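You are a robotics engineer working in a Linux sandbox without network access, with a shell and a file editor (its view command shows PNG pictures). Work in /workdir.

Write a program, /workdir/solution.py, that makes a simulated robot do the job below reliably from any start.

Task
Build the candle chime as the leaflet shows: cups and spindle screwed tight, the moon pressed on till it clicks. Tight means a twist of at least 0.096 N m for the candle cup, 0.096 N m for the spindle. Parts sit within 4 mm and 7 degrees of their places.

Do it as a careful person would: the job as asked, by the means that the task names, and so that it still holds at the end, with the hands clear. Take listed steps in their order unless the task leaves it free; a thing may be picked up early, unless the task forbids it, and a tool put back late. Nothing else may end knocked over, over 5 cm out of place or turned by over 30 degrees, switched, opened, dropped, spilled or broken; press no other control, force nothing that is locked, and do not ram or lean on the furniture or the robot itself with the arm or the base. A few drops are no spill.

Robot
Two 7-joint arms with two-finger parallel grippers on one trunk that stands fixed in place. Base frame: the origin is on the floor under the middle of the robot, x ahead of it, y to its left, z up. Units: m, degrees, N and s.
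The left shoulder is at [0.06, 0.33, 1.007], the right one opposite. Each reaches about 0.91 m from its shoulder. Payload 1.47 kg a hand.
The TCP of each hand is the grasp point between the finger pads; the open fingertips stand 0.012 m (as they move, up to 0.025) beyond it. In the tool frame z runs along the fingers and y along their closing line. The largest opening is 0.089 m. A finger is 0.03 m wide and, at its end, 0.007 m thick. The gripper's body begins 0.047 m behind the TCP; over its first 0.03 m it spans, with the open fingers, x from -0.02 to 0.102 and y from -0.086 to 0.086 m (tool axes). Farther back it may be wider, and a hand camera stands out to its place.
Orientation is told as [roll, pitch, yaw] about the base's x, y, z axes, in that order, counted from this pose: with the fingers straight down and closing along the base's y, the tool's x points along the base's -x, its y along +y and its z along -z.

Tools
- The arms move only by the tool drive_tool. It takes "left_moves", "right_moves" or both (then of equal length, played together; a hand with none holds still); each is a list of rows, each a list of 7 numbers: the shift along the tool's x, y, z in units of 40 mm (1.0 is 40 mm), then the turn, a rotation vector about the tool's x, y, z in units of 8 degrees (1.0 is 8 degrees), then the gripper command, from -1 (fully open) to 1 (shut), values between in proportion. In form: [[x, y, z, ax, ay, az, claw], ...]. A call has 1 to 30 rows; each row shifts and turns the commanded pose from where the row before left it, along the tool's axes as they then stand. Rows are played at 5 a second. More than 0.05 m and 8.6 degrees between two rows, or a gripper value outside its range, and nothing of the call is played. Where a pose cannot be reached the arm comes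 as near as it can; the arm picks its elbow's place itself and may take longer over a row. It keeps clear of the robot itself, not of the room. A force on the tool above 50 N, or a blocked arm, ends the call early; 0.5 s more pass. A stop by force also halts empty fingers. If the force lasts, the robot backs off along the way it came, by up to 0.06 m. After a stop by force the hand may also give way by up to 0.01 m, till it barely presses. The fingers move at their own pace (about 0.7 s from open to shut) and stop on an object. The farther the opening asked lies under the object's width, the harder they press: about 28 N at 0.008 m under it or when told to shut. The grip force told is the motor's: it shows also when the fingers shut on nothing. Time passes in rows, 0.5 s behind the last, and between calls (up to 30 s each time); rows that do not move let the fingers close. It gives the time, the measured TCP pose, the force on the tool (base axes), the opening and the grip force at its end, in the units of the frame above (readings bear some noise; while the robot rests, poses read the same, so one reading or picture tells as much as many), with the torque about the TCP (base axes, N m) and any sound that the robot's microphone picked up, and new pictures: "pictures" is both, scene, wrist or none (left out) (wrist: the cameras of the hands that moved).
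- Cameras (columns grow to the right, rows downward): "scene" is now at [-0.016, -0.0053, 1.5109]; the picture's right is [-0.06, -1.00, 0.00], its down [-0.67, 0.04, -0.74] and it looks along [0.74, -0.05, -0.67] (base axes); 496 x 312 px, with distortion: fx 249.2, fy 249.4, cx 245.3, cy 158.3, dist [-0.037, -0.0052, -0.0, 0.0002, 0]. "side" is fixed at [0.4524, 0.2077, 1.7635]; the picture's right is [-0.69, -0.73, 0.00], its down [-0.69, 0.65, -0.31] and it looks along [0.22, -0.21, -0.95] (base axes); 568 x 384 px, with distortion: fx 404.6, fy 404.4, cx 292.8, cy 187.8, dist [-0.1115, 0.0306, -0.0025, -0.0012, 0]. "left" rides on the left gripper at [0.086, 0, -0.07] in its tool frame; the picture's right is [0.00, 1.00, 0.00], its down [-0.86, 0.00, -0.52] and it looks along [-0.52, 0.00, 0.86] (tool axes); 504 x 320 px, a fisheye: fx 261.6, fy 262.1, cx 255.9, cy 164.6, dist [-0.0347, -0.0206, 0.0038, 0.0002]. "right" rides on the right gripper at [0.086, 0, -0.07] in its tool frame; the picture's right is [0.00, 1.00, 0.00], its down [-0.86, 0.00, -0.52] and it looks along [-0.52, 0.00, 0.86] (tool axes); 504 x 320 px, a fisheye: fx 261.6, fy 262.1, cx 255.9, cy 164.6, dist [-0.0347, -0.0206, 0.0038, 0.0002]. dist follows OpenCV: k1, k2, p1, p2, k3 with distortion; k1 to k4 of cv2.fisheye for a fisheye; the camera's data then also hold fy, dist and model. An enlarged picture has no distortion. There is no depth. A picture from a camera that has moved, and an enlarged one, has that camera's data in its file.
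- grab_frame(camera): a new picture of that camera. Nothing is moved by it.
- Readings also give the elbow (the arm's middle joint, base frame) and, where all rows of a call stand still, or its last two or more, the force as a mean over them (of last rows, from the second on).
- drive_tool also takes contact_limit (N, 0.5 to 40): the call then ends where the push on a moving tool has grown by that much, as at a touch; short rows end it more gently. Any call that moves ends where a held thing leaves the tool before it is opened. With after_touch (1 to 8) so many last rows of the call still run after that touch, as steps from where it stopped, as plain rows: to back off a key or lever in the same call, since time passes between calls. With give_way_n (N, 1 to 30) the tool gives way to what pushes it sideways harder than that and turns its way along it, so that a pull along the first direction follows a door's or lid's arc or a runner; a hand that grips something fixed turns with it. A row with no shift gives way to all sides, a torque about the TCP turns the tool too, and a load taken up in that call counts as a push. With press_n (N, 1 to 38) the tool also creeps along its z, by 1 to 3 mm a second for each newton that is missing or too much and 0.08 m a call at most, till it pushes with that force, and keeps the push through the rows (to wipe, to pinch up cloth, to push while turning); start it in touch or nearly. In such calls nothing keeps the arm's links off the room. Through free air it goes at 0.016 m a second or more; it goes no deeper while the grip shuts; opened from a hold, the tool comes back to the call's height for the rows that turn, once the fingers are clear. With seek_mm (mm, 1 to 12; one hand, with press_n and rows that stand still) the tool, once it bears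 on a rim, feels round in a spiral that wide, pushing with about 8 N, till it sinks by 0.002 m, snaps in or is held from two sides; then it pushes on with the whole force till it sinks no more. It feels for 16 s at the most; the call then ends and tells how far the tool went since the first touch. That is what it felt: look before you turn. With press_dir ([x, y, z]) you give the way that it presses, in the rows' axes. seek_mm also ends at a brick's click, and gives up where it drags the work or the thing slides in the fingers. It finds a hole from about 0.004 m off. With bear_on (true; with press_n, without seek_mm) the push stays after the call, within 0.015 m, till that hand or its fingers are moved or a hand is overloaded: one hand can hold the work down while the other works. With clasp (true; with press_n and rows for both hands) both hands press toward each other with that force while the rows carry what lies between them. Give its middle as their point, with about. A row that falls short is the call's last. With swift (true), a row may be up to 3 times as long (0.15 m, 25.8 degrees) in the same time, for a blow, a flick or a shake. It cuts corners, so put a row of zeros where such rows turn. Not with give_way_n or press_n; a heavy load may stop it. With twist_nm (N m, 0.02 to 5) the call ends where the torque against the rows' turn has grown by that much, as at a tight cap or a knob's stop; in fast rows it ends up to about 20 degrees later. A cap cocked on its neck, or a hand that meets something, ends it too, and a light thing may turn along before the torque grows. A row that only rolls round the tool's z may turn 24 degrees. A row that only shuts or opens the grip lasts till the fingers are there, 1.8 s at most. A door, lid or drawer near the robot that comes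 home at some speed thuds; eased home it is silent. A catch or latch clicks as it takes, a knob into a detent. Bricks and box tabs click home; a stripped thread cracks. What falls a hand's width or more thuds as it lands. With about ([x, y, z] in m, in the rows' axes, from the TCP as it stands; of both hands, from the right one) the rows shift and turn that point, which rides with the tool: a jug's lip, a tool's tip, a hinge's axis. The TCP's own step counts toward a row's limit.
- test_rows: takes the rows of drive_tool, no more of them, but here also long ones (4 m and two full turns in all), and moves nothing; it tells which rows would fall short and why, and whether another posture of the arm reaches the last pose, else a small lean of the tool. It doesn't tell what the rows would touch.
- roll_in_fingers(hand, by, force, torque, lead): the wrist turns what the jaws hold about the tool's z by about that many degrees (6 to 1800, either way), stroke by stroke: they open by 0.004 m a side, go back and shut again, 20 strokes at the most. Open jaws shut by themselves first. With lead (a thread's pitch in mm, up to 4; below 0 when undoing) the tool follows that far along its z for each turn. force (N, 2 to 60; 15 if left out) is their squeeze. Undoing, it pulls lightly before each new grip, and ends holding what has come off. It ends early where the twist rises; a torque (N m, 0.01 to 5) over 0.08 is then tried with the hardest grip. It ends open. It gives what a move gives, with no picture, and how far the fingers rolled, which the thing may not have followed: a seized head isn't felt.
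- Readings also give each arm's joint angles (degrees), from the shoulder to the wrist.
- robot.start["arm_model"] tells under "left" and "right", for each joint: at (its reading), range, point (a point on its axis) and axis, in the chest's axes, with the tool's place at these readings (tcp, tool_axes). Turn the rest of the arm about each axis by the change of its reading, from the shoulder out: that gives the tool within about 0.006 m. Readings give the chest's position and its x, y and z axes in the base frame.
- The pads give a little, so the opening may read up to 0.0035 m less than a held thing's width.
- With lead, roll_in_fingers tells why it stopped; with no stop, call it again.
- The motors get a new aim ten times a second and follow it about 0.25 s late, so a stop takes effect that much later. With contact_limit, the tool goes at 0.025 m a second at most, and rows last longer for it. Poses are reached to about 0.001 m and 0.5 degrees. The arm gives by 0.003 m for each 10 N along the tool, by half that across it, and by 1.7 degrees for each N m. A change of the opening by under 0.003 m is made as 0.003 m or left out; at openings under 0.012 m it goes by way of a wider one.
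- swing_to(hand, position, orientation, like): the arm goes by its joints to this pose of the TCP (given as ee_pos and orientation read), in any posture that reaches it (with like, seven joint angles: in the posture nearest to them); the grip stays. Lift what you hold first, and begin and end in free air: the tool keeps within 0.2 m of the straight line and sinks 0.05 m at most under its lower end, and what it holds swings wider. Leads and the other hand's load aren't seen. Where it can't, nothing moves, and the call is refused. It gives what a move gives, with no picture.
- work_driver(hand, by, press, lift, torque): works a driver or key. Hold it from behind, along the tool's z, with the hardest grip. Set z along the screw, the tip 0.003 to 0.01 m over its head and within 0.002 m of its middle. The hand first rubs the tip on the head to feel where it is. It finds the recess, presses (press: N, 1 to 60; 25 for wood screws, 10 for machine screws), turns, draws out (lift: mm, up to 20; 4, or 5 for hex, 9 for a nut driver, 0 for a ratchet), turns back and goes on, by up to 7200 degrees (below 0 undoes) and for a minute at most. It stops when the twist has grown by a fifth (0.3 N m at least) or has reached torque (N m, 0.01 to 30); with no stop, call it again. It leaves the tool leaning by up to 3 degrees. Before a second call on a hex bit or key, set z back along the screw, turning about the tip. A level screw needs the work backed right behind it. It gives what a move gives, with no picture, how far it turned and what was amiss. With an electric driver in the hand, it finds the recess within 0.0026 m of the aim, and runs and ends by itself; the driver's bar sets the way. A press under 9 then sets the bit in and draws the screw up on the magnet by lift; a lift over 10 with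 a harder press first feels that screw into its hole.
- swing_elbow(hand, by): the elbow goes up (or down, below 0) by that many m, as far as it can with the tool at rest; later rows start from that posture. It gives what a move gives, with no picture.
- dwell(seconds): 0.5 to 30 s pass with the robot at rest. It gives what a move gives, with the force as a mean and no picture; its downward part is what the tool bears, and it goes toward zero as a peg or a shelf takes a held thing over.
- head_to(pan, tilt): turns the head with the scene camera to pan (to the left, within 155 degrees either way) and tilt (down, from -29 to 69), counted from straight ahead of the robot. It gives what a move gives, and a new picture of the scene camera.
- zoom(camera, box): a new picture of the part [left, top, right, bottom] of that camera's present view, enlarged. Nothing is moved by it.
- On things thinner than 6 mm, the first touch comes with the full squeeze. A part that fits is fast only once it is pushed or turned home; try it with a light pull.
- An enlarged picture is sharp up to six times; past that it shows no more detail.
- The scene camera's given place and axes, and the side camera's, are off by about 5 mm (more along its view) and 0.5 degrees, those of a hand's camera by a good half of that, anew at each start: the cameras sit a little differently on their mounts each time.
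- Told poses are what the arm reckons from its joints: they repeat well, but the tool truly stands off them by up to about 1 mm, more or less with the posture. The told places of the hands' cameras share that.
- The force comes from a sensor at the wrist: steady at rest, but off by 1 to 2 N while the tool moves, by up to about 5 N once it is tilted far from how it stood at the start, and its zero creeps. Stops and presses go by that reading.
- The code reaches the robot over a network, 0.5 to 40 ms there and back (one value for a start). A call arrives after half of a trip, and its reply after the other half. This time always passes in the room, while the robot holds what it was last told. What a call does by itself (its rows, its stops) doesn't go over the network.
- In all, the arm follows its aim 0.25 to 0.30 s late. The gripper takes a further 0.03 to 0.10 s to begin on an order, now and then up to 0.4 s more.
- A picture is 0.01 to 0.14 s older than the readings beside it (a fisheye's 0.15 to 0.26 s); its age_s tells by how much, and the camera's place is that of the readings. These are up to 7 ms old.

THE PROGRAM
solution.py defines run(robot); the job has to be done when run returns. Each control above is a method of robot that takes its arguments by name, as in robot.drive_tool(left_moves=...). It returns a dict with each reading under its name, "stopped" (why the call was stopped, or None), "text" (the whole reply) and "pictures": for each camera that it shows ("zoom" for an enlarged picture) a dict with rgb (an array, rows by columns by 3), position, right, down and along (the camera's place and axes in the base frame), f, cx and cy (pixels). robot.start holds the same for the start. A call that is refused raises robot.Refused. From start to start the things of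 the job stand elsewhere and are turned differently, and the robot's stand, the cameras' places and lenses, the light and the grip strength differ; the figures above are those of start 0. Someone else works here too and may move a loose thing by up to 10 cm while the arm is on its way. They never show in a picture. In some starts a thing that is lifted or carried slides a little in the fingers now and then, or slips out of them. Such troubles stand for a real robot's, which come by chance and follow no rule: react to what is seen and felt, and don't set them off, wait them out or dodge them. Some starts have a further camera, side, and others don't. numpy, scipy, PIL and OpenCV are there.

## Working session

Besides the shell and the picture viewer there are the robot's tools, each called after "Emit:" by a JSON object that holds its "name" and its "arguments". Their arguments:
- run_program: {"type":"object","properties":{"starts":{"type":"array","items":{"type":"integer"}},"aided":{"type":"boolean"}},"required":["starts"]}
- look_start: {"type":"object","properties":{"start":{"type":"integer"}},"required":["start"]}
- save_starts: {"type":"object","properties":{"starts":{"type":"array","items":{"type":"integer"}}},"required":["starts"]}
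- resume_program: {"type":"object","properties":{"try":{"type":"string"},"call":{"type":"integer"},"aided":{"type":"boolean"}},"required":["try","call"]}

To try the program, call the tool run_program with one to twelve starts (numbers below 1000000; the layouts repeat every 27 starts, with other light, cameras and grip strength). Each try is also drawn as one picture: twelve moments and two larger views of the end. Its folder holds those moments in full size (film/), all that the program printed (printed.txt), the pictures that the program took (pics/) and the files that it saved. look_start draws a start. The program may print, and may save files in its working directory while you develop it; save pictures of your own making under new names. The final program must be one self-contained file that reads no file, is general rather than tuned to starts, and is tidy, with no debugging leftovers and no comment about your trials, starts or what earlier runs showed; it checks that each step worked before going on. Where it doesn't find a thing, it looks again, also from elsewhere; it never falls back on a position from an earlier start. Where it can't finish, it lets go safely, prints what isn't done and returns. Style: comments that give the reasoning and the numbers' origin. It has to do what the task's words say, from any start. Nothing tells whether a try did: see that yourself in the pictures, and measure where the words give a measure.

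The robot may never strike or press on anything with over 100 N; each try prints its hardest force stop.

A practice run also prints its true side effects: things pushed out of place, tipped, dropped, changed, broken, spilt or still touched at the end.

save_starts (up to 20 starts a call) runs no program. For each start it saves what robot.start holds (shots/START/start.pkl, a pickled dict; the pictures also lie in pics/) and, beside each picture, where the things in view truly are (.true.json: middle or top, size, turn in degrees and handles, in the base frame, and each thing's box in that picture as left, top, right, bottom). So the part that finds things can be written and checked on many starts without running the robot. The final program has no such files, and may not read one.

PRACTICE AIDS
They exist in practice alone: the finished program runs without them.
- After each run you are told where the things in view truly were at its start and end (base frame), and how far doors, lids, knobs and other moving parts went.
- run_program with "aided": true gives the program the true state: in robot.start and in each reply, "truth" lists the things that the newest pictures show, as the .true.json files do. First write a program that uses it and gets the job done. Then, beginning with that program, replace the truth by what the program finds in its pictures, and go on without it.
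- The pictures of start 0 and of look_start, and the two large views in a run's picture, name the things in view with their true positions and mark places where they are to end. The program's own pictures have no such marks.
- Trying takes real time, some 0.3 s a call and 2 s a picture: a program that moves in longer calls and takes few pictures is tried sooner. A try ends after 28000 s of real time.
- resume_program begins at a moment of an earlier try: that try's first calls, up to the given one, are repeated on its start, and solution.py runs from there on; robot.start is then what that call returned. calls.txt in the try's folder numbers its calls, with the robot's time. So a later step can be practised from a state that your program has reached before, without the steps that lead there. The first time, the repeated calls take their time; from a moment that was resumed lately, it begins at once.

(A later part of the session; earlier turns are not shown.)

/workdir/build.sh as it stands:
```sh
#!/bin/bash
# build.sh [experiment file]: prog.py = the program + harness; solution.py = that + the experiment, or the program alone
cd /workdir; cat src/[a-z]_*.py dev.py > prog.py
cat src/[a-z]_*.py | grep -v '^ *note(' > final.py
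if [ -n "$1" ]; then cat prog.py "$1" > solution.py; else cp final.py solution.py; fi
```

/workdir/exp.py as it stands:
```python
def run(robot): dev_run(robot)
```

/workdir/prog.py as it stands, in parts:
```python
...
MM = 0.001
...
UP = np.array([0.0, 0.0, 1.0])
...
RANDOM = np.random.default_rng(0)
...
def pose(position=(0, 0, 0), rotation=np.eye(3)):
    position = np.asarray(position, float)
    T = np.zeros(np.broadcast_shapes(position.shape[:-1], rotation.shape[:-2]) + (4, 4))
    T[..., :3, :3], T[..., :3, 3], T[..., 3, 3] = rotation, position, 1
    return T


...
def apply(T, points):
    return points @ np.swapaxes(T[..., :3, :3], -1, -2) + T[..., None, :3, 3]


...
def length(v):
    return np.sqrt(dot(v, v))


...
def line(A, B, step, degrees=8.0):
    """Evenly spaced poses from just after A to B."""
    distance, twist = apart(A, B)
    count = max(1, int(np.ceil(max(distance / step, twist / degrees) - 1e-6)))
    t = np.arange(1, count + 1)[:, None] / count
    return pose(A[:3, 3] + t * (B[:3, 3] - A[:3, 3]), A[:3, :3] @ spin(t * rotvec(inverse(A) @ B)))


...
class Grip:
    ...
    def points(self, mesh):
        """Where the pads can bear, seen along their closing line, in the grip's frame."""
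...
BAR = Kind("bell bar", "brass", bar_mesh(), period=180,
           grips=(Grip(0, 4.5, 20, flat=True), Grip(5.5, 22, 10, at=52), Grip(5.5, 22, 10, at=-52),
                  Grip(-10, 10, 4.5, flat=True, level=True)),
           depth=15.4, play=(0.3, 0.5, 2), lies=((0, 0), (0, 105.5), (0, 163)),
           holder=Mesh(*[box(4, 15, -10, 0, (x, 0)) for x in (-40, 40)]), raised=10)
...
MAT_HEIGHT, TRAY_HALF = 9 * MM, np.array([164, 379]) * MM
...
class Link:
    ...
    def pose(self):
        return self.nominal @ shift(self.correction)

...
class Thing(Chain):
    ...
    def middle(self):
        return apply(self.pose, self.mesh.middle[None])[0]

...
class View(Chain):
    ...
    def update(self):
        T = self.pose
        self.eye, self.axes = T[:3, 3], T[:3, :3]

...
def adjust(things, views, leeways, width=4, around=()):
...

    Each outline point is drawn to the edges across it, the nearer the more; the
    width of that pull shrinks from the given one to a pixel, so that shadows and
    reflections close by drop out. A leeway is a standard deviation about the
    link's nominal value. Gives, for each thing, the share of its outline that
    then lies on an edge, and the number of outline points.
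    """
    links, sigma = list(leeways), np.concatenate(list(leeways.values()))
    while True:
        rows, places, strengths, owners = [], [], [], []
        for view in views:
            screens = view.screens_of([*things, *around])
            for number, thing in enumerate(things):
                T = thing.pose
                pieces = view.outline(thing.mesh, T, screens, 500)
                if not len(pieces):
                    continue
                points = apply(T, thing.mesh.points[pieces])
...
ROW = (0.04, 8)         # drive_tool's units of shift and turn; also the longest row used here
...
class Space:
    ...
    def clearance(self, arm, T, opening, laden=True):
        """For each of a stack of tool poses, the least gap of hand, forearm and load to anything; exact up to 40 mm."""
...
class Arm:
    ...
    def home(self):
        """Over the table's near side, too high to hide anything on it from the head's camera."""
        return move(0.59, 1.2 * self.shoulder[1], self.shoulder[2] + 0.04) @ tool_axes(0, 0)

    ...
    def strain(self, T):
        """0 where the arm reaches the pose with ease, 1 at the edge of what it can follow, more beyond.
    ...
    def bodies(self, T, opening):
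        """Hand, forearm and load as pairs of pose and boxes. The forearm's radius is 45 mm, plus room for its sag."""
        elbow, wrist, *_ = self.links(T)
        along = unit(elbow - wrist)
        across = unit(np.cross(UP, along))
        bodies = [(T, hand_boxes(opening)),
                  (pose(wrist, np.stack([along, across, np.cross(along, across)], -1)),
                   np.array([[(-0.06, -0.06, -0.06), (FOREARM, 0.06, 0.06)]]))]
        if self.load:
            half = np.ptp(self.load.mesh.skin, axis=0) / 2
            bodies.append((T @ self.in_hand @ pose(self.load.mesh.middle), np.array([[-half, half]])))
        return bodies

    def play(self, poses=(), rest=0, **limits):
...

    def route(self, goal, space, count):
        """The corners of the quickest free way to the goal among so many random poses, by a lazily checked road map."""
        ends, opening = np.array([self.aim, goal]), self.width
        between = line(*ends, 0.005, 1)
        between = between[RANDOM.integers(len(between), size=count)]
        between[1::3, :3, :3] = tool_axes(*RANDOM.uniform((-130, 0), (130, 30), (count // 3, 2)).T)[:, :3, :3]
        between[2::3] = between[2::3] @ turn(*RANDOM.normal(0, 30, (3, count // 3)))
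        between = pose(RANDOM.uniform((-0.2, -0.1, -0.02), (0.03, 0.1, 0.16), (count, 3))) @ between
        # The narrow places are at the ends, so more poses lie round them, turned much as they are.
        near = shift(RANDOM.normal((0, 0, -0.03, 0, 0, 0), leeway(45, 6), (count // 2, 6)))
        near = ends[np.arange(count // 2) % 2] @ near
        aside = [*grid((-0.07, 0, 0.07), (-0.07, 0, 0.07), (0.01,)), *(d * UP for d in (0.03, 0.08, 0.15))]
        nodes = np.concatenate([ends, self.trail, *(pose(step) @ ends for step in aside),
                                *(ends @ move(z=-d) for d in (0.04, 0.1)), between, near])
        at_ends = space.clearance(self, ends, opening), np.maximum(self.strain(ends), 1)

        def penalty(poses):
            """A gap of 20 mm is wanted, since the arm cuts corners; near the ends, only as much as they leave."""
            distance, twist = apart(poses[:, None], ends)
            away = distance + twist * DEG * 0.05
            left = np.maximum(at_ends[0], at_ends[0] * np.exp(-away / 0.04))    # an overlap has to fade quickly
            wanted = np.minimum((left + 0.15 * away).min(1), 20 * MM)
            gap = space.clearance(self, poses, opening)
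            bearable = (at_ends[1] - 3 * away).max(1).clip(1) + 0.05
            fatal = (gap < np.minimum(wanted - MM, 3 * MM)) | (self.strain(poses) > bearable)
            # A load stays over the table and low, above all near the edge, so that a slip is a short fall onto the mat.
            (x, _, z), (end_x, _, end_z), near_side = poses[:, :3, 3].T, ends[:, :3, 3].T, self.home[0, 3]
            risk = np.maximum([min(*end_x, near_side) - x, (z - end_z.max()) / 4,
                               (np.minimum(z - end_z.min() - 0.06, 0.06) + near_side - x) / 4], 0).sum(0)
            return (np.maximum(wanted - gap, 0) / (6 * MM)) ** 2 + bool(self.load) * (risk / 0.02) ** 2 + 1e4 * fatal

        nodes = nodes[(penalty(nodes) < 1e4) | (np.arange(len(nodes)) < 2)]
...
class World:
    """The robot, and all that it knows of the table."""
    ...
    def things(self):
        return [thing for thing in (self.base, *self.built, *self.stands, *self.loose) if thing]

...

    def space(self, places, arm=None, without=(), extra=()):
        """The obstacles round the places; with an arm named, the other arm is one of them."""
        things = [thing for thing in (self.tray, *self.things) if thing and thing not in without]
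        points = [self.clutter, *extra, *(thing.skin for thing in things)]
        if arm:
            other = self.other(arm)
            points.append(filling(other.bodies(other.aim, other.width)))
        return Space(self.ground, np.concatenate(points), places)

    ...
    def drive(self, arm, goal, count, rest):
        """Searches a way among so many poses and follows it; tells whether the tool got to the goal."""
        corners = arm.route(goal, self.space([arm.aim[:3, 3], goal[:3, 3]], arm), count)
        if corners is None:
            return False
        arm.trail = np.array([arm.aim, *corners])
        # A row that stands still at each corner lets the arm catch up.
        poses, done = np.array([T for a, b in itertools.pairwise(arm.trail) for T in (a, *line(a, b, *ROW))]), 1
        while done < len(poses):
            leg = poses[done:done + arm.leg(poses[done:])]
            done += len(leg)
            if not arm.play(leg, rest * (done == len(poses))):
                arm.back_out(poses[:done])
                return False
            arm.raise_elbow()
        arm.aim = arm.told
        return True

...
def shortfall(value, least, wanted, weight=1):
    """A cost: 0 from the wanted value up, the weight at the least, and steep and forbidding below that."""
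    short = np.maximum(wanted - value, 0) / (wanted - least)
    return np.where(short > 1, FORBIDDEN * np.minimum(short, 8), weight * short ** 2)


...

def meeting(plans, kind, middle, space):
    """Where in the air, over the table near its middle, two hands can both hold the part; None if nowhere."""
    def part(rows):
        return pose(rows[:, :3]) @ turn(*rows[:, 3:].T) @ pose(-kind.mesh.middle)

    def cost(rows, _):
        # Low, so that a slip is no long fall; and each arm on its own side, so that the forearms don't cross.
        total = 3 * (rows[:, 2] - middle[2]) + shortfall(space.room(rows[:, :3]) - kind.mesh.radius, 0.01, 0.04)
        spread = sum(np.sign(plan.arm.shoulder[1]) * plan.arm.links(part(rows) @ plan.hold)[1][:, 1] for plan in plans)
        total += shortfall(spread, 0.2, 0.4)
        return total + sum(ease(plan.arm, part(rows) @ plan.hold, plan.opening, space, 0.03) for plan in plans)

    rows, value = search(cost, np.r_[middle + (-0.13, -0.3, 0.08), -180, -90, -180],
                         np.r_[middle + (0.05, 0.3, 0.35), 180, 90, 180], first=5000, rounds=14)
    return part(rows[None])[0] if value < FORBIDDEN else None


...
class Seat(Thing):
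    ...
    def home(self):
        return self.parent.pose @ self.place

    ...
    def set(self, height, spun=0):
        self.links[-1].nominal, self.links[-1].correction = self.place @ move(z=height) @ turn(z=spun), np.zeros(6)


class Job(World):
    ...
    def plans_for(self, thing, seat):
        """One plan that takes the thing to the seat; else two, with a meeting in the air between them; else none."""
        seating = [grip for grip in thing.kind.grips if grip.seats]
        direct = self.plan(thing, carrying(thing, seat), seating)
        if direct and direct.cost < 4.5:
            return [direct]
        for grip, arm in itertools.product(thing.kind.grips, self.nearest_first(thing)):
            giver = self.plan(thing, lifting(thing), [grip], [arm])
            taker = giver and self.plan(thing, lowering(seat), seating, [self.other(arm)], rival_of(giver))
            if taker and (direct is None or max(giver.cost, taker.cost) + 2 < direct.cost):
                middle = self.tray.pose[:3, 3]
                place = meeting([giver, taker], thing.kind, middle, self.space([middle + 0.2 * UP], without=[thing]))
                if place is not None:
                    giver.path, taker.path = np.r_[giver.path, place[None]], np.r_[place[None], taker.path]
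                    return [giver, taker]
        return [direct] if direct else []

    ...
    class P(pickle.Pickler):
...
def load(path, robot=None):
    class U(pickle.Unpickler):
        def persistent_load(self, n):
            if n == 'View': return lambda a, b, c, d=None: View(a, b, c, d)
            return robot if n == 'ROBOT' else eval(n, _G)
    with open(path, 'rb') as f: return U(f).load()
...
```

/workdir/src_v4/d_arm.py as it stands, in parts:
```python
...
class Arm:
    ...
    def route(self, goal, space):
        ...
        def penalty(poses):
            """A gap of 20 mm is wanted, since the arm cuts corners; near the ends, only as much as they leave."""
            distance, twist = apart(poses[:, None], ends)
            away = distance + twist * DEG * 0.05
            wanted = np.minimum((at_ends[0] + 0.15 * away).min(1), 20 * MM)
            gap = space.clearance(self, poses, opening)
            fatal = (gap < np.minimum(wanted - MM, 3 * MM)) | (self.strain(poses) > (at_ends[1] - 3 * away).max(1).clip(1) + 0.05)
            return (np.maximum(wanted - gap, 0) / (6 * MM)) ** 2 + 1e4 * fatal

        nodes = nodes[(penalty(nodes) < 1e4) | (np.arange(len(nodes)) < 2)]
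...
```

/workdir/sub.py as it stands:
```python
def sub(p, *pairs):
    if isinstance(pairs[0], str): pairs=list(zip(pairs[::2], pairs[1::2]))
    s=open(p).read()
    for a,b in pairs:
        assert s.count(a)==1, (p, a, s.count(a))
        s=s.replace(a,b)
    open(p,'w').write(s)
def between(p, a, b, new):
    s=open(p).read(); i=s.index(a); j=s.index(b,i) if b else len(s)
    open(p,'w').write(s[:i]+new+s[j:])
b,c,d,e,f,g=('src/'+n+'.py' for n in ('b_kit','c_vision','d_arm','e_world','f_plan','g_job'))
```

```bash
cd /workdir && cp prog.py prog_v10.py && python - <<'EOF'
from sub import *
sub(e, '''    def space(self, places, arm=None, without=(), extra=()):
''', '''    def peril(self, points):
        """Roughly the chance that a part is lost if it slips out at each of the points.

        It bounces and rolls by about 0.4 of its fall, one time in three toward the table's edge, which may be as
        little as 30 mm from the tray. And the longer the fall, the likelier it ends where no hand gets at it.
        """
        fall = np.maximum(points[..., 2] - self.table - MAT_HEIGHT, 0.01)
        inside = np.maximum(points[..., 0] - self.tray.pose[0, 3] + TRAY_HALF[0] + 0.03, 0)
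        return np.exp(-inside / (0.4 * fall)) / 3 + fall / 10

    def space(self, places, arm=None, without=(), extra=()):
''', "arm), count)\n", "arm), count, self.peril)\n")
sub(d, '''    def route(self, goal, space, count):
        """The corners of the quickest free way to the goal among so many random poses, by a lazily checked road map."""
''', '''    def route(self, goal, space, count, peril):
        """The corners of the quickest free way to the goal among so many random poses, by a lazily checked road map.

        With a load, time counts the more, the greater the peril of a slip is: so it goes low and away from the edge.
        """
''',
'''        between = pose(RANDOM.uniform((-0.2, -0.1, -0.02), (0.03, 0.1, 0.16), (count, 3))) @ between
''', '''        between = pose(RANDOM.uniform((-0.2, -0.1, -0.02), (0.03, 0.1, 0.16), (count, 3))) @ between
        if self.load:
            beside = line(*ends, 0.005, 1)
            beside = pose(RANDOM.uniform((0, -0.2, 0), (0.18, 0.2, 0.03), (count, 3))) @ beside[RANDOM.integers(len(beside), size=count)]
            between = np.concatenate([between, beside])
''',
'''            # A load stays over the table and low, above all near the edge, so that a slip is a short fall onto the mat.
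            (x, _, z), (end_x, _, end_z), near_side = poses[:, :3, 3].T, ends[:, :3, 3].T, self.home[0, 3]
            risk = np.maximum([min(*end_x, near_side) - x, (z - end_z.max()) / 4,
                               (np.minimum(z - end_z.min() - 0.06, 0.06) + near_side - x) / 4], 0).sum(0)
            return (np.maximum(wanted - gap, 0) / (6 * MM)) ** 2 + bool(self.load) * (risk / 0.02) ** 2 + 1e4 * fatal
''', '''            return (np.maximum(wanted - gap, 0) / (6 * MM)) ** 2 + 1e4 * fatal
''',
'''        while True:
            totals, previous''', '''        if self.load:
            places = nodes[:, :3, 3]
            costs *= 0.3 + peril(np.linspace(places, places[:, None], 7)).mean(0) / 0.03
        while True:
            totals, previous''')
EOF
cat > u14.py <<'EOF'
import sys, glob, time, importlib
mod=sys.argv[1]; P=importlib.import_module(mod); globals().update({k:v for k,v in vars(P).items() if not k.startswith('__')})
def peril(job, points):
    fall = np.maximum(points[..., 2] - job.table - MAT_HEIGHT, 0.01)
    inside = np.maximum(points[..., 0] - job.tray.pose[0, 3] + TRAY_HALF[0] + 0.03, 0)
    return np.exp(-inside / (0.4 * fall)) / 3 + fall / 10
tot=[]
for p in sorted(glob.glob('carry/*.pk')):
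    job,i,goal=load(p); job.robot=None; P.JOB=job; arm=job.arms[i]
    sp=job.space([arm.aim[:3,3],goal[:3,3]],arm); t=time.process_time()
    for count in (60,120,180):
        c=arm.route(goal,sp,count,*([job.peril] if hasattr(job,'peril') else []))
        if c is not None: break
    t=time.process_time()-t
    if c is None: print(p,'NONE'); continue
    trail=[arm.aim,*c]; poses=np.array([T for a,b in itertools.pairwise(trail) for T in (a,*line(a,b,*ROW))])
    fine=np.array([T for a,b in itertools.pairwise(trail) for T in line(a,b,.01,4)])
    far=(length(fine[:,:3,3]-goal[:3,3])>.04)&(length(fine[:,:3,3]-arm.aim[:3,3])>.04)
    gap=sp.clearance(arm,fine[far],arm.width).min()/MM if far.any() else 20
    r=peril(job,poses[:,:3,3]); row=(len(poses),len(c),r.mean()*100,r.max()*100,r.sum(),min(gap,20),arm.strain(fine).max(),t,count); tot.append(row)
    print(p[10:-3].ljust(18),arm.load.kind.name[:6].ljust(6),'x0 %.2f'%arm.aim[0,3],'rows %d corners %d mean %.1f max %.1f sum %.2f gap %.0f strain %.1f t %.1f n %d'%row)
print('ALL',np.mean(tot,0).round(2))
EOF
cp solution.py /tmp/sol.py; ./build.sh exp.py; cp /tmp/sol.py solution.py; sleep 120; cat carry_032*.txt; pgrep -f u13.py
```

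```text
carry/032_start60_c37_x.pk cup 1 [ 0.54 -0.2   0.8 ] [ 0.73 -0.08  0.82]
carry/032_start60_c35_x.pk cup 1 [ 0.56 -0.27  0.8 ] [0.64 0.   0.82]
carry/032_start60_c33_x.pk cup 1 [0.73 0.35 0.8 ] [ 0.63 -0.08  0.82]
carry/032_start60_c31_x.pk column 1 [0.67 0.23 0.86] [ 0.68 -0.04  0.88]
carry/032_start60_c30_x.pk bell bar 1 [ 0.82 -0.09  0.8 ] [ 0.67 -0.09  0.94]
carry/032_start60_c29_x.pk spindle 1 [ 0.65 -0.3   0.8 ] [ 0.69 -0.04  0.94]
carry/032_start60_c27_x.pk candle 1 [0.57 0.28 0.84] [0.73 0.02 0.86]
carry/032_start60_c26_x.pk candle 1 [0.62 0.28 0.86] [ 0.73 -0.1   0.88]
carry/032_start60_c25_x.pk candle 1 [0.68 0.29 0.85] [0.64 0.   0.88]
carry/032_start60_c24_x.pk candle 1 [0.73 0.28 0.85] [ 0.63 -0.08  0.87]
carry/032_start60_c23_x.pk bell 1 [0.7  0.1  0.79] [ 0.68 -0.11  0.95]
carry/032_start60_c23_-40.pk bell 1 [ 0.52 -0.04  0.79] [ 0.69 -0.09  0.95]
carry/032_start60_c23_49.pk bell 1 [0.52 0.05 0.79] [ 0.69 -0.09  0.95]
carry/032_start60_c22_x.pk bell 1 [ 0.5  -0.35  0.78] [0.69 0.02 0.96]
carry/032_start60_c22_-40.pk bell 1 [ 0.52 -0.04  0.79] [0.69 0.01 0.95]
carry/032_start60_c22_49.pk bell 1 [0.52 0.05 0.78] [0.69 0.01 0.95]
carry/032_start60_c22_-340.pk bell 1 [ 0.52 -0.34  0.79] [0.69 0.01 0.96]
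carry/032_start60_c21_x.pk star carrier 1 [ 0.75 -0.24  0.82] [ 0.67 -0.05  1.04]
carry/032_start60_c19_x.pk striker 1 [ 0.58 -0.39  0.93] [ 0.72 -0.11  1.08]
carry/032_start60_c18_x.pk striker 1 [ 0.64 -0.38  0.93] [0.72 0.02 1.08]
carry/032_start60_c17_x.pk striker 1 [ 0.7  -0.37  0.93] [ 0.61 -0.05  1.08]
carry/032_start60_c12_x.pk vane wheel 1 [0.79 0.2  0.83] [ 0.69 -0.04  1.05]
carry/032_start60_c10_x.pk moon 1 [ 0.79 -0.37  0.79] [ 0.69 -0.04  1.05]
carry/032_start64_c37_x.pk cup 1 [ 0.56 -0.24  0.8 ] [ 0.73 -0.08  0.82]
carry/032_start64_c35_x.pk cup 1 [0.61 0.22 0.8 ] [0.65 0.02 0.82]
carry/032_start64_c33_x.pk cup 1 [ 0.5  -0.37  0.8 ] [ 0.64 -0.08  0.82]
carry/032_start64_c31_x.pk column 1 [0.67 0.23 0.87] [ 0.68 -0.04  0.88]
carry/032_start64_c30_x.pk bell bar 1 [ 0.82 -0.09  0.8 ] [ 0.67 -0.1   0.94]
carry/032_start64_c29_x.pk spindle 1 [ 0.65 -0.3   0.8 ] [ 0.69 -0.05  0.94]
carry/032_start64_c27_x.pk candle 1 [0.58 0.27 0.84] [0.73 0.02 0.87]
carry/032_start64_c26_x.pk candle 1 [0.62 0.28 0.86] [ 0.73 -0.1   0.89]
carry/032_start64_c25_x.pk candle 1 [0.67 0.29 0.86] [0.64 0.   0.88]
carry/032_start64_c24_x.pk candle 1 [0.72 0.28 0.86] [ 0.64 -0.08  0.88]
carry/032_start64_c23_x.pk bell 1 [ 0.62 -0.18  0.8 ] [ 0.69 -0.09  0.95]
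carry/032_start64_c23_-41.pk bell 1 [ 0.52 -0.04  0.79] [ 0.69 -0.09  0.95]
carry/032_start64_c23_48.pk bell 1 [0.51 0.05 0.78] [ 0.69 -0.09  0.95]
carry/032_start64_c23_-341.pk bell 1 [ 0.52 -0.34  0.79] [ 0.69 -0.09  0.95]
carry/032_start64_c22_x.pk bell 1 [ 0.55 -0.18  0.79] [0.68 0.02 0.95]
carry/032_start64_c22_-41.pk bell 1 [ 0.52 -0.04  0.79] [0.69 0.01 0.96]
carry/032_start64_c22_48.pk bell 1 [0.52 0.05 0.78] [0.69 0.01 0.95]
carry/032_start64_c22_-341.pk bell 1 [ 0.51 -0.34  0.79] [0.69 0.01 0.96]
carry/032_start64_c21_x.pk star carrier 1 [ 0.75 -0.24  0.82] [ 0.68 -0.05  1.04]
carry/032_start64_c19_x.pk striker 1 [ 0.58 -0.39  0.93] [ 0.73 -0.11  1.08]
carry/032_start64_c18_x.pk striker 1 [ 0.64 -0.36  0.93] [0.72 0.01 1.08]
carry/032_start64_c17_x.pk striker 1 [ 0.7  -0.37  0.93] [ 0.62 -0.05  1.08]
carry/032_start64_c12_x.pk vane wheel 1 [0.79 0.2  0.83] [ 0.69 -0.04  1.05]
carry/032_start64_c10_x.pk moon 2 [ 0.67 -0.21  0.8 ] [0.55 0.18 0.85]
```

```bash
cd /workdir && export OMP_NUM_THREADS=1; (python u14.py prog_v10 > old.txt 2>&1 &) ; python u14.py prog > new.txt 2>&1; sleep 15; paste -d'\n' old.txt new.txt | cut -c1-140
```

```text
start60_c10_x      moon   x0 0.79 rows 38 corners 3 mean 4.3 max 10.4 sum 1.63 gap 20 strain 0.6 t 3.5 n 60

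start60_c12_x      vane w x0 0.79 rows 13 corners 2 mean 5.3 max 10.7 sum 0.69 gap 17 strain 0.9 t 0.4 n 60

start60_c17_x      strike x0 0.70 rows 15 corners 2 mean 8.6 max 18.7 sum 1.29 gap 20 strain 1.0 t 0.1 n 60

start60_c18_x      strike x0 0.64 rows 18 corners 3 mean 7.5 max 10.2 sum 1.35 gap 7 strain 0.7 t 1.2 n 60

start60_c19_x      strike x0 0.58 rows 14 corners 2 mean 10.1 max 14.1 sum 1.41 gap 20 strain 0.6 t 0.2 n 60

start60_c21_x      star c x0 0.75 rows 15 corners 3 mean 5.4 max 11.1 sum 0.82 gap 12 strain 1.0 t 1.2 n 60

start60_c22_-340   bell   x0 0.52 rows 22 corners 4 mean 6.4 max 17.0 sum 1.42 gap 8 strain 0.0 t 1.5 n 60

start60_c22_-40    bell   x0 0.52 rows 25 corners 4 mean 3.9 max 19.0 sum 0.99 gap 14 strain 0.9 t 0.3 n 60

start60_c22_49     bell   x0 0.52 rows 21 corners 3 mean 3.8 max 19.4 sum 0.80 gap 18 strain 0.7 t 0.2 n 60

start60_c22_x      bell   x0 0.50 rows 31 corners 4 mean 10.3 max 33.7 sum 3.18 gap 7 strain 0.7 t 1.3 n 60

start60_c23_-40    bell   x0 0.52 rows 22 corners 4 mean 9.4 max 18.0 sum 2.08 gap 12 strain 1.0 t 3.5 n 60

start60_c23_49     bell   x0 0.52 rows 24 corners 4 mean 7.6 max 18.7 sum 1.82 gap 12 strain 1.0 t 2.1 n 60

start60_c23_x      bell   x0 0.70 rows 24 corners 4 mean 8.1 max 13.0 sum 1.94 gap 12 strain 0.9 t 3.7 n 60

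start60_c24_x      candle x0 0.73 rows 17 corners 3 mean 7.0 max 12.8 sum 1.19 gap 17 strain 0.0 t 4.9 n 60

start60_c25_x      candle x0 0.68 rows 9 corners 1 mean 2.6 max 4.0 sum 0.24 gap 13 strain 0.0 t 0.5 n 60

start60_c26_x      candle x0 0.62 rows 34 corners 3 mean 6.2 max 12.4 sum 2.10 gap 8 strain 1.0 t 3.4 n 60

start60_c27_x      candle x0 0.57 rows 35 corners 4 mean 3.2 max 8.0 sum 1.11 gap 15 strain 1.0 t 2.6 n 60

start60_c29_x      spindl x0 0.65 rows 31 corners 5 mean 2.1 max 5.0 sum 0.65 gap 17 strain 1.0 t 1.4 n 60

start60_c30_x      bell b x0 0.82 rows 9 corners 2 mean 2.8 max 5.8 sum 0.25 gap 20 strain 0.6 t 0.4 n 60

start60_c31_x      column x0 0.67 rows 17 corners 2 mean 2.3 max 2.5 sum 0.39 gap 20 strain 0.9 t 0.3 n 60

start60_c33_x      cup    x0 0.73 rows 24 corners 5 mean 1.8 max 4.2 sum 0.43 gap 16 strain 0.7 t 2.3 n 60

start60_c35_x      cup    x0 0.56 rows 17 corners 3 mean 1.9 max 3.8 sum 0.32 gap 18 strain 0.0 t 1.1 n 60

start60_c37_x      cup    x0 0.54 rows 12 corners 2 mean 2.0 max 9.3 sum 0.24 gap 20 strain 0.1 t 0.1 n 60

start64_c10_x      moon   x0 0.67 rows 30 corners 4 mean 9.6 max 24.9 sum 2.87 gap 10 strain 0.9 t 2.1 n 60

start64_c12_x      vane w x0 0.79 rows 13 corners 2 mean 6.1 max 10.5 sum 0.79 gap 18 strain 0.2 t 0.9 n 60

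start64_c17_x      strike x0 0.70 rows 15 corners 2 mean 8.5 max 18.3 sum 1.28 gap 19 strain 0.6 t 0.1 n 60

start64_c18_x      strike x0 0.64 rows 19 corners 3 mean 6.3 max 10.1 sum 1.20 gap 16 strain 0.9 t 0.2 n 60

start64_c19_x      strike x0 0.58 rows 12 corners 2 mean 9.0 max 14.3 sum 1.07 gap 17 strain 0.1 t 0.2 n 60

start64_c21_x      star c x0 0.75 rows 15 corners 3 mean 5.4 max 10.7 sum 0.81 gap 20 strain 0.5 t 1.0 n 60

start64_c22_-341   bell   x0 0.51 rows 24 corners 4 mean 10.8 max 23.7 sum 2.60 gap 7 strain 1.0 t 1.6 n 60

start64_c22_-41    bell   x0 0.52 rows 19 corners 3 mean 5.6 max 20.7 sum 1.06 gap 12 strain 0.9 t 0.2 n 60

start64_c22_48     bell   x0 0.52 rows 20 corners 3 mean 4.2 max 19.0 sum 0.85 gap 15 strain 0.4 t 0.5 n 60

start64_c22_x      bell   x0 0.55 rows 26 corners 4 mean 4.8 max 11.8 sum 1.25 gap 9 strain 0.2 t 1.8 n 60

start64_c23_-341   bell   x0 0.52 rows 25 corners 4 mean 4.2 max 20.4 sum 1.04 gap 7 strain 0.9 t 0.4 n 60

start64_c23_-41    bell   x0 0.52 rows 30 corners 5 mean 7.7 max 20.2 sum 2.30 gap 13 strain 1.0 t 1.9 n 60

start64_c23_48     bell   x0 0.51 rows 25 corners 4 mean 4.6 max 21.9 sum 1.16 gap 10 strain 0.8 t 0.3 n 60

start64_c23_x      bell   x0 0.62 rows 24 corners 2 mean 2.3 max 5.5 sum 0.55 gap 18 strain 0.7 t 0.5 n 60

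start64_c24_x      candle x0 0.72 rows 18 corners 3 mean 6.8 max 12.9 sum 1.22 gap 15 strain 0.0 t 6.2 n 60

start64_c25_x      candle x0 0.67 rows 10 corners 2 mean 3.4 max 4.6 sum 0.34 gap 16 strain 0.0 t 0.7 n 60

start64_c26_x      candle x0 0.62 rows 36 corners 4 mean 7.1 max 12.6 sum 2.56 gap 12 strain 0.9 t 3.2 n 60

start64_c27_x      candle x0 0.58 rows 29 corners 3 mean 5.1 max 9.1 sum 1.47 gap 20 strain 1.0 t 3.5 n 60

start64_c29_x      spindl x0 0.65 rows 26 corners 3 mean 3.1 max 7.7 sum 0.80 gap 16 strain 1.0 t 2.9 n 60

start64_c30_x      bell b x0 0.82 rows 9 corners 2 mean 2.7 max 5.6 sum 0.24 gap 20 strain 0.7 t 0.3 n 60

start64_c31_x      column x0 0.67 rows 17 corners 3 mean 2.1 max 2.4 sum 0.36 gap 19 strain 0.9 t 0.4 n 60

start64_c33_x      cup    x0 0.50 rows 13 corners 3 mean 10.3 max 33.8 sum 1.34 gap 6 strain 0.8 t 0.7 n 60

start64_c35_x      cup    x0 0.61 rows 33 corners 3 mean 3.0 max 5.6 sum 0.98 gap 9 strain 0.1 t 2.8 n 60

start64_c37_x      cup    x0 0.56 rows 17 corners 3 mean 1.2 max 4.1 sum 0.20 gap 14 strain 0.0 t 0.6 n 60

ALL [21.11  3.11  5.46 13.02  1.16 14.52  0.64  1.47 60.  ]
```

```bash
cd /workdir && cat old.txt | head -50; echo; cat new.txt | head -5; pgrep -f u14
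```

```text
start60_c10_x      moon   x0 0.79 rows 38 corners 3 mean 4.3 max 10.4 sum 1.63 gap 20 strain 0.6 t 3.5 n 60
start60_c12_x      vane w x0 0.79 rows 13 corners 2 mean 5.3 max 10.7 sum 0.69 gap 17 strain 0.9 t 0.4 n 60
start60_c17_x      strike x0 0.70 rows 15 corners 2 mean 8.6 max 18.7 sum 1.29 gap 20 strain 1.0 t 0.1 n 60
start60_c18_x      strike x0 0.64 rows 18 corners 3 mean 7.5 max 10.2 sum 1.35 gap 7 strain 0.7 t 1.2 n 60
start60_c19_x      strike x0 0.58 rows 14 corners 2 mean 10.1 max 14.1 sum 1.41 gap 20 strain 0.6 t 0.2 n 60
11415
```

```bash
cd /workdir && sleep 100; cat old.txt | head -50; pgrep -f u14
```

```text
start60_c10_x      moon   x0 0.79 rows 36 corners 3 mean 5.2 max 12.3 sum 1.87 gap 17 strain 0.4 t 3.5 n 60
start60_c12_x      vane w x0 0.79 rows 13 corners 2 mean 5.3 max 10.7 sum 0.69 gap 17 strain 0.9 t 0.2 n 60
start60_c17_x      strike x0 0.70 rows 15 corners 2 mean 13.0 max 18.7 sum 1.95 gap 20 strain 0.0 t 0.3 n 60
start60_c18_x      strike x0 0.64 rows 20 corners 3 mean 13.9 max 16.1 sum 2.78 gap 20 strain 0.9 t 3.6 n 60
start60_c19_x      strike x0 0.58 rows 12 corners 2 mean 11.0 max 14.1 sum 1.33 gap 20 strain 0.0 t 0.0 n 60
start60_c21_x      star c x0 0.75 rows 14 corners 3 mean 7.1 max 13.9 sum 1.00 gap 17 strain 0.4 t 0.6 n 60
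start60_c22_-340   bell   x0 0.52 rows 16 corners 2 mean 11.3 max 17.0 sum 1.81 gap 16 strain 0.0 t 4.6 n 60
start60_c22_-40    bell   x0 0.52 rows 20 corners 3 mean 10.0 max 19.0 sum 2.01 gap 19 strain 0.1 t 3.2 n 60
start60_c22_49     bell   x0 0.52 rows 19 corners 2 mean 7.4 max 19.4 sum 1.40 gap 15 strain 0.3 t 1.2 n 60
start60_c22_x      bell   x0 0.50 rows 38 corners 7 mean 17.6 max 34.4 sum 6.69 gap 11 strain 1.0 t 5.4 n 60
start60_c23_-40    bell   x0 0.52 rows 18 corners 2 mean 12.5 max 18.0 sum 2.26 gap 20 strain 0.8 t 5.4 n 60
start60_c23_49     bell   x0 0.52 rows 22 corners 3 mean 16.1 max 26.5 sum 3.54 gap 17 strain 0.8 t 4.7 n 60
start60_c23_x      bell   x0 0.70 rows 23 corners 3 mean 9.2 max 14.3 sum 2.11 gap 15 strain 0.9 t 3.2 n 60
start60_c24_x      candle x0 0.73 rows 17 corners 3 mean 6.4 max 13.3 sum 1.09 gap 14 strain 0.8 t 10.2 n 60
start60_c25_x      candle x0 0.68 rows 10 corners 2 mean 3.3 max 4.6 sum 0.33 gap 20 strain 0.0 t 0.1 n 60
start60_c26_x      candle x0 0.62 rows 45 corners 6 mean 7.8 max 18.9 sum 3.50 gap 16 strain 0.9 t 4.1 n 60
start60_c27_x      candle x0 0.57 rows 24 corners 3 mean 3.2 max 10.2 sum 0.77 gap 12 strain 0.8 t 2.4 n 60
start60_c29_x      spindl x0 0.65 rows 28 corners 3 mean 3.7 max 6.1 sum 1.03 gap 15 strain 0.4 t 3.7 n 60
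start60_c30_x      bell b x0 0.82 rows 9 corners 2 mean 2.8 max 5.8 sum 0.25 gap 20 strain 0.6 t 0.1 n 60
start60_c31_x      column x0 0.67 rows 16 corners 2 mean 3.0 max 3.9 sum 0.49 gap 20 strain 0.2 t 0.2 n 60
start60_c33_x      cup    x0 0.73 rows 22 corners 4 mean 4.4 max 9.4 sum 0.97 gap 11 strain 0.2 t 5.5 n 60
start60_c35_x      cup    x0 0.56 rows 15 corners 2 mean 2.5 max 3.8 sum 0.37 gap 20 strain 0.0 t 0.2 n 60
start60_c37_x      cup    x0 0.54 rows 13 corners 2 mean 2.4 max 9.3 sum 0.31 gap 20 strain 0.4 t 0.2 n 60
start64_c10_x      moon   x0 0.67 rows 24 corners 5 mean 16.4 max 24.2 sum 3.93 gap 5 strain 0.6 t 8.9 n 60
start64_c12_x      vane w x0 0.79 rows 14 corners 2 mean 7.2 max 10.5 sum 1.01 gap 20 strain 0.1 t 0.4 n 60
start64_c17_x      strike x0 0.70 rows 15 corners 2 mean 13.1 max 18.3 sum 1.97 gap 20 strain 0.0 t 0.4 n 60
start64_c18_x      strike x0 0.64 rows 23 corners 3 mean 12.9 max 15.4 sum 2.97 gap 13 strain 0.6 t 5.7 n 60
start64_c19_x      strike x0 0.58 rows 12 corners 2 mean 10.9 max 14.3 sum 1.31 gap 20 strain 0.0 t 0.1 n 60
start64_c21_x      star c x0 0.75 rows 17 corners 3 mean 6.3 max 10.7 sum 1.07 gap 19 strain 0.5 t 2.3 n 60
start64_c22_-341   bell   x0 0.51 rows 21 corners 3 mean 11.2 max 23.7 sum 2.36 gap 18 strain 1.0 t 3.1 n 60
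start64_c22_-41    bell   x0 0.52 rows 18 corners 2 mean 11.1 max 20.7 sum 1.99 gap 20 strain 0.0 t 4.2 n 60
start64_c22_48     bell   x0 0.52 rows 19 corners 2 mean 7.3 max 19.0 sum 1.39 gap 18 strain 0.3 t 1.1 n 60
start64_c22_x      bell   x0 0.55 rows 25 corners 3 mean 8.2 max 10.6 sum 2.06 gap 15 strain 0.4 t 6.1 n 60
start64_c23_-341   bell   x0 0.52 rows 18 corners 2 mean 9.7 max 20.4 sum 1.75 gap 13 strain 0.0 t 2.8 n 60
start64_c23_-41    bell   x0 0.52 rows 37 corners 3 mean 13.0 max 18.6 sum 4.83 gap 14 strain 0.9 t 6.0 n 60
start64_c23_48     bell   x0 0.51 rows 19 corners 2 mean 11.6 max 21.9 sum 2.21 gap 20 strain 0.0 t 3.8 n 60
start64_c23_x      bell   x0 0.62 rows 22 corners 2 mean 5.3 max 7.7 sum 1.16 gap 20 strain 0.0 t 0.3 n 60
start64_c24_x      candle x0 0.72 rows 19 corners 4 mean 5.4 max 13.2 sum 1.03 gap 5 strain 0.1 t 11.3 n 60
start64_c25_x      candle x0 0.67 rows 10 corners 2 mean 3.4 max 4.6 sum 0.34 gap 16 strain 0.0 t 0.2 n 60
start64_c26_x      candle x0 0.62 rows 39 corners 3 mean 8.1 max 15.9 sum 3.16 gap 20 strain 0.6 t 5.2 n 60
start64_c27_x      candle x0 0.58 rows 28 corners 3 mean 6.5 max 12.7 sum 1.81 gap 16 strain 0.6 t 3.6 n 60
start64_c29_x      spindl x0 0.65 rows 20 corners 2 mean 6.9 max 13.4 sum 1.39 gap 20 strain 0.5 t 3.7 n 60
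start64_c30_x      bell b x0 0.82 rows 9 corners 2 mean 2.7 max 5.6 sum 0.24 gap 20 strain 0.7 t 0.1 n 60
start64_c31_x      column x0 0.67 rows 16 corners 2 mean 3.0 max 3.8 sum 0.48 gap 18 strain 0.2 t 0.3 n 60
start64_c33_x      cup    x0 0.50 rows 13 corners 3 mean 15.8 max 33.9 sum 2.06 gap 11 strain 0.0 t 2.4 n 60
start64_c35_x      cup    x0 0.61 rows 32 corners 3 mean 1.7 max 2.8 sum 0.53 gap 11 strain 0.1 t 2.6 n 60
start64_c37_x      cup    x0 0.56 rows 18 corners 3 mean 1.8 max 4.1 sum 0.32 gap 20 strain 0.1 t 1.5 n 60
ALL [20.28  2.74  8.06 14.16  1.7  16.64  0.38  2.95 60.  ]
```

```bash
cd /workdir && python - <<'EOF'
from sub import *
sub(d, '''        between = line(*ends, 0.005, 1)
        between = between[RANDOM.integers(len(between), size=count)]
''', '''        straight = line(*ends, 0.005, 1)
        between, beside = straight[RANDOM.integers(len(straight), size=(2, count))]
''', '''        if self.load:
            beside = line(*ends, 0.005, 1)
            beside = pose(RANDOM.uniform((0, -0.2, 0), (0.18, 0.2, 0.03), (count, 3))) @ beside[RANDOM.integers(len(beside), size=count)]
            between = np.concatenate([between, beside])
''', '''        if self.load:
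            between = np.r_[between, pose(RANDOM.uniform((0, -0.2, 0), (0.18, 0.2, 0.03), (count, 3))) @ beside]
''', '''            costs *= 0.3 + peril(np.linspace(places, places[:, None], 7)).mean(0) / 0.03
''', '''            costs *= 0.2 + peril(np.linspace(places, places[:, None], 7)).mean(0) / 0.07    # on average, about 1
''')
sub(f, "def meeting(plans, kind, middle, space):", "def meeting(plans, kind, middle, space, peril):",
'''        # Low, so that a slip is no long fall; and each arm on its own side, so that the forearms don't cross.
        total = 3 * (rows[:, 2] - middle[2]) + shortfall(''', '''        # Where a slip does little harm; and each arm on its own side, so that the forearms don't cross.
        total = 25 * peril(rows[:, :3]) + shortfall(''')
sub(g, '''                place = meeting([giver, taker], thing.kind, middle, self.space([middle + 0.2 * UP], without=[thing]))
''', '''                space = self.space([middle + 0.2 * UP], without=[thing])
                place = meeting([giver, taker], thing.kind, middle, space, self.peril)
''')
EOF
./build.sh exp.py; cp final_v10.py solution.py
cat > u15.py <<'EOF'
import sys, glob, time, importlib
mod=sys.argv[1]; P=importlib.import_module(mod); globals().update({k:v for k,v in vars(P).items() if not k.startswith('__')})
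import prog
P.note=lambda *a,**k:None
def show(name, job, thing, seat):
    plans=job.plans_for(thing, seat)
    if len(plans)!=2: print(name, len(plans)); return
    for k in range(2):
        mid=job.tray.pose[:3,3]; sp=job.space([mid+.2*UP],without=[thing])
        T=meeting(plans, thing.kind, mid, sp, *([job.peril] if mod=='prog' else []))
        if T is None: print('none'); continue
        m=apply(T,thing.mesh.middle[None])
        print(name, thing.kind.name, m[0]/MM, 'peril', prog.World.peril(job,m).round(3), 'strain', [round(float(p.arm.strain(T@p.hold)),2) for p in plans], 'gap', [round(float(sp.clearance(p.arm,(T@p.hold)[None],p.opening,laden=False)[0]/MM)) for p in plans], flush=True)
for p in ('runs/032_start64/c10_921.pk',):
    job,steps=load(p); job.robot=None; P.JOB=job; seat=steps[0][1]
    show(p,job,[t for t in job.loose if t.kind is seat.kind][0],seat)
for run in ('033_start57','033_start66','033_start61'):
    cs=sorted(glob.glob('runs/%s/c*.pk'%run),key=lambda s:int(s[:-3].rsplit('_',1)[1]))
    seen=set()
    for m in sorted(glob.glob('runs/%s/v*_refind.jpg'%run)):
        n=int(m[-15:-11]); job,views,things=load('runs/%s/m%04d.pk'%(run,n)); job.robot=None; P.JOB=job; t=things[0]
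        if abs(t.pose[2,2])>.5 or t.kind.name in seen or t.kind is BAR: continue
        seen.add(t.kind.name)
        c=[c for c in cs if int(c[:-3].rsplit('_',1)[1])<=n][-1]; j2,steps=load(c)
        show(m[5:22],job,t,steps[0][1])
EOF
export OMP_NUM_THREADS=1; (timeout 400 python u15.py prog_v10 > old2.txt 2>&1 &) ; timeout 400 python u15.py prog > new2.txt 2>&1; sleep 5; cat old2.txt; echo; cat new2.txt
```

```text
runs/032_start64/c10_921.pk moon [581.34 193.78 828.91] peril [0.04] strain [0.0, 0.0] gap [32, 29]
runs/032_start64/c10_921.pk moon [599.91 177.87 842.54] peril [0.04] strain [0.0, 0.0] gap [40, 33]
033_start57/v0373 0
033_start57/v0799 1
033_start57/v1155 0
033_start57/v1596 moon [575.04 204.05 829.25] peril [0.05] strain [0.0, 0.0] gap [34, 30]
033_start57/v1596 moon [573.28 200.52 829.25] peril [0.05] strain [0.0, 0.0] gap [32, 31]
033_start66/v0248 1
033_start66/v0348 column [573.   -79.26 871.19] peril [0.1] strain [0.0, 0.0] gap [91, 31]
033_start66/v0348 column [573.   108.67 863.51] peril [0.09] strain [0.0, 0.0] gap [46, 87]
033_start66/v0606 candle [573.69 -52.68 914.16] peril [0.14] strain [0.0, 0.0] gap [31, 33]
033_start66/v0606 candle [572.94 -11.33 927.09] peril [0.15] strain [0.0, 0.0] gap [38, 29]
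033_start66/v0988 striker [595.46 183.94 828.76] peril [0.03] strain [0.0, 0.0] gap [54, 30]
033_start66/v0988 striker [581.43 165.64 828.76] peril [0.04] strain [0.0, 0.0] gap [58, 29]

runs/032_start64/c10_921.pk moon [695.15 148.57 833.71] peril [0.01] strain [0.01, 0.0] gap [34, 29]
runs/032_start64/c10_921.pk moon [676.64 161.11 857.2 ] peril [0.02] strain [0.16, 0.0] gap [31, 67]
033_start57/v0373 0
033_start57/v0799 1
033_start57/v1155 0
033_start57/v1596 moon [689.42 147.3  868.13] peril [0.02] strain [0.08, 0.0] gap [32, 42]
033_start57/v1596 moon [612.33 207.65 829.58] peril [0.02] strain [0.04, 0.0] gap [35, 27]
033_start66/v0248 1
033_start66/v0348 column [ 724.25 -110.05  877.77] peril [0.02] strain [0.01, 0.0] gap [104, 41]
033_start66/v0348 column [723.74 135.62 868.36] peril [0.02] strain [0.0, 0.02] gap [68, 105]
033_start66/v0606 candle [ 644.29 -127.08  910.65] peril [0.06] strain [0.08, 0.0] gap [26, 27]
033_start66/v0606 candle [ 643.73 -131.96  911.53] peril [0.06] strain [0.09, 0.0] gap [27, 29]
033_start66/v0988 striker [633.51 197.76 828.76] peril [0.01] strain [0.03, 0.0] gap [38, 30]
033_start66/v0988 striker [642.34 201.66 832.23] peril [0.01] strain [0.02, 0.0] gap [37, 25]
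```

```bash
cd /workdir && export OMP_NUM_THREADS=1; (python u14.py prog > new_b.txt 2>&1 &) ; sed 's/^tot=\[\]/tot=[]; P.RANDOM=np.random.default_rng(5)/' u14.py > u14b.py; python u14b.py prog > new.txt 2>&1; sleep 10; grep -h "bell \|cup\|NONE\|ALL" new.txt | cut -c1-140; tail -1 new_b.txt; for f in old.txt new.txt new_b.txt; do grep -o "gap [0-9-]*" $f | sort -k2 -n | head -8 | tr '\n' ' '; echo; done
```

```text
start60_c22_-340   bell   x0 0.52 rows 16 corners 2 mean 11.8 max 17.0 sum 1.89 gap 18 strain 0.0 t 1.5 n 60
start60_c22_-40    bell   x0 0.52 rows 23 corners 4 mean 4.7 max 19.0 sum 1.08 gap 18 strain 0.9 t 0.4 n 60
start60_c22_49     bell   x0 0.52 rows 20 corners 3 mean 4.2 max 19.4 sum 0.84 gap 16 strain 0.4 t 0.4 n 60
start60_c22_x      bell   x0 0.50 rows 24 corners 4 mean 12.4 max 33.7 sum 2.98 gap 10 strain 1.0 t 2.2 n 60
start60_c23_-40    bell   x0 0.52 rows 26 corners 4 mean 8.0 max 18.0 sum 2.08 gap 20 strain 1.0 t 2.7 n 60
start60_c23_49     bell   x0 0.52 rows 26 corners 4 mean 7.3 max 18.7 sum 1.89 gap 14 strain 0.7 t 3.2 n 60
start60_c23_x      bell   x0 0.70 rows 26 corners 4 mean 10.0 max 24.4 sum 2.60 gap 14 strain 0.9 t 5.0 n 60
start60_c30_x      bell b x0 0.82 rows 9 corners 2 mean 2.8 max 5.8 sum 0.25 gap 20 strain 0.6 t 0.4 n 60
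start60_c33_x      cup    x0 0.73 rows 22 corners 4 mean 2.1 max 4.2 sum 0.47 gap 17 strain 0.9 t 2.6 n 60
start60_c35_x      cup    x0 0.56 rows 17 corners 3 mean 1.8 max 3.8 sum 0.31 gap 18 strain 0.0 t 1.3 n 60
start60_c37_x      cup    x0 0.54 rows 12 corners 2 mean 1.8 max 9.3 sum 0.22 gap 20 strain 0.1 t 0.1 n 60
start64_c22_-341   bell   x0 0.51 rows 18 corners 3 mean 18.5 max 25.7 sum 3.33 gap 19 strain 0.9 t 1.6 n 60
start64_c22_-41    bell   x0 0.52 rows 21 corners 3 mean 5.5 max 20.7 sum 1.15 gap 16 strain 0.2 t 0.3 n 60
start64_c22_48     bell   x0 0.52 rows 19 corners 3 mean 4.6 max 19.0 sum 0.87 gap 15 strain 0.4 t 0.4 n 60
start64_c22_x      bell   x0 0.55 rows 22 corners 3 mean 6.8 max 12.9 sum 1.51 gap 13 strain 0.2 t 2.3 n 60
start64_c23_-341   bell   x0 0.52 rows 27 corners 4 mean 6.4 max 21.4 sum 1.72 gap 16 strain 0.8 t 0.8 n 60
start64_c23_-41    bell   x0 0.52 rows 28 corners 3 mean 7.0 max 18.6 sum 1.95 gap 18 strain 0.8 t 2.4 n 60
start64_c23_48     bell   x0 0.51 rows 25 corners 4 mean 5.4 max 21.9 sum 1.36 gap 11 strain 1.0 t 1.2 n 60
start64_c23_x      bell   x0 0.62 rows 24 corners 3 mean 2.5 max 6.0 sum 0.61 gap 17 strain 0.7 t 0.7 n 60
start64_c30_x      bell b x0 0.82 rows 9 corners 2 mean 2.7 max 5.6 sum 0.24 gap 20 strain 0.7 t 0.2 n 60
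start64_c33_x      cup    x0 0.50 rows 15 corners 3 mean 11.5 max 34.1 sum 1.73 gap 13 strain 0.7 t 1.2 n 60
start64_c35_x      cup    x0 0.61 rows 33 corners 3 mean 4.7 max 9.9 sum 1.54 gap 18 strain 0.1 t 3.7 n 60
start64_c37_x      cup    x0 0.56 rows 19 corners 3 mean 1.3 max 4.1 sum 0.25 gap 19 strain 0.9 t 0.3 n 60
ALL [20.3   2.98  6.26 13.88  1.26 16.59  0.64  1.68 60.  ]
ALL [20.98  3.21  6.04 13.59  1.28 16.49  0.63  1.85 60.  ]
gap 5 gap 5 gap 11 gap 11 gap 11 gap 11 gap 12 gap 13 
gap 7 gap 10 gap 11 gap 13 gap 13 gap 13 gap 13 gap 14 
gap 9 gap 10 gap 10 gap 11 gap 11 gap 12 gap 12 gap 13 
```

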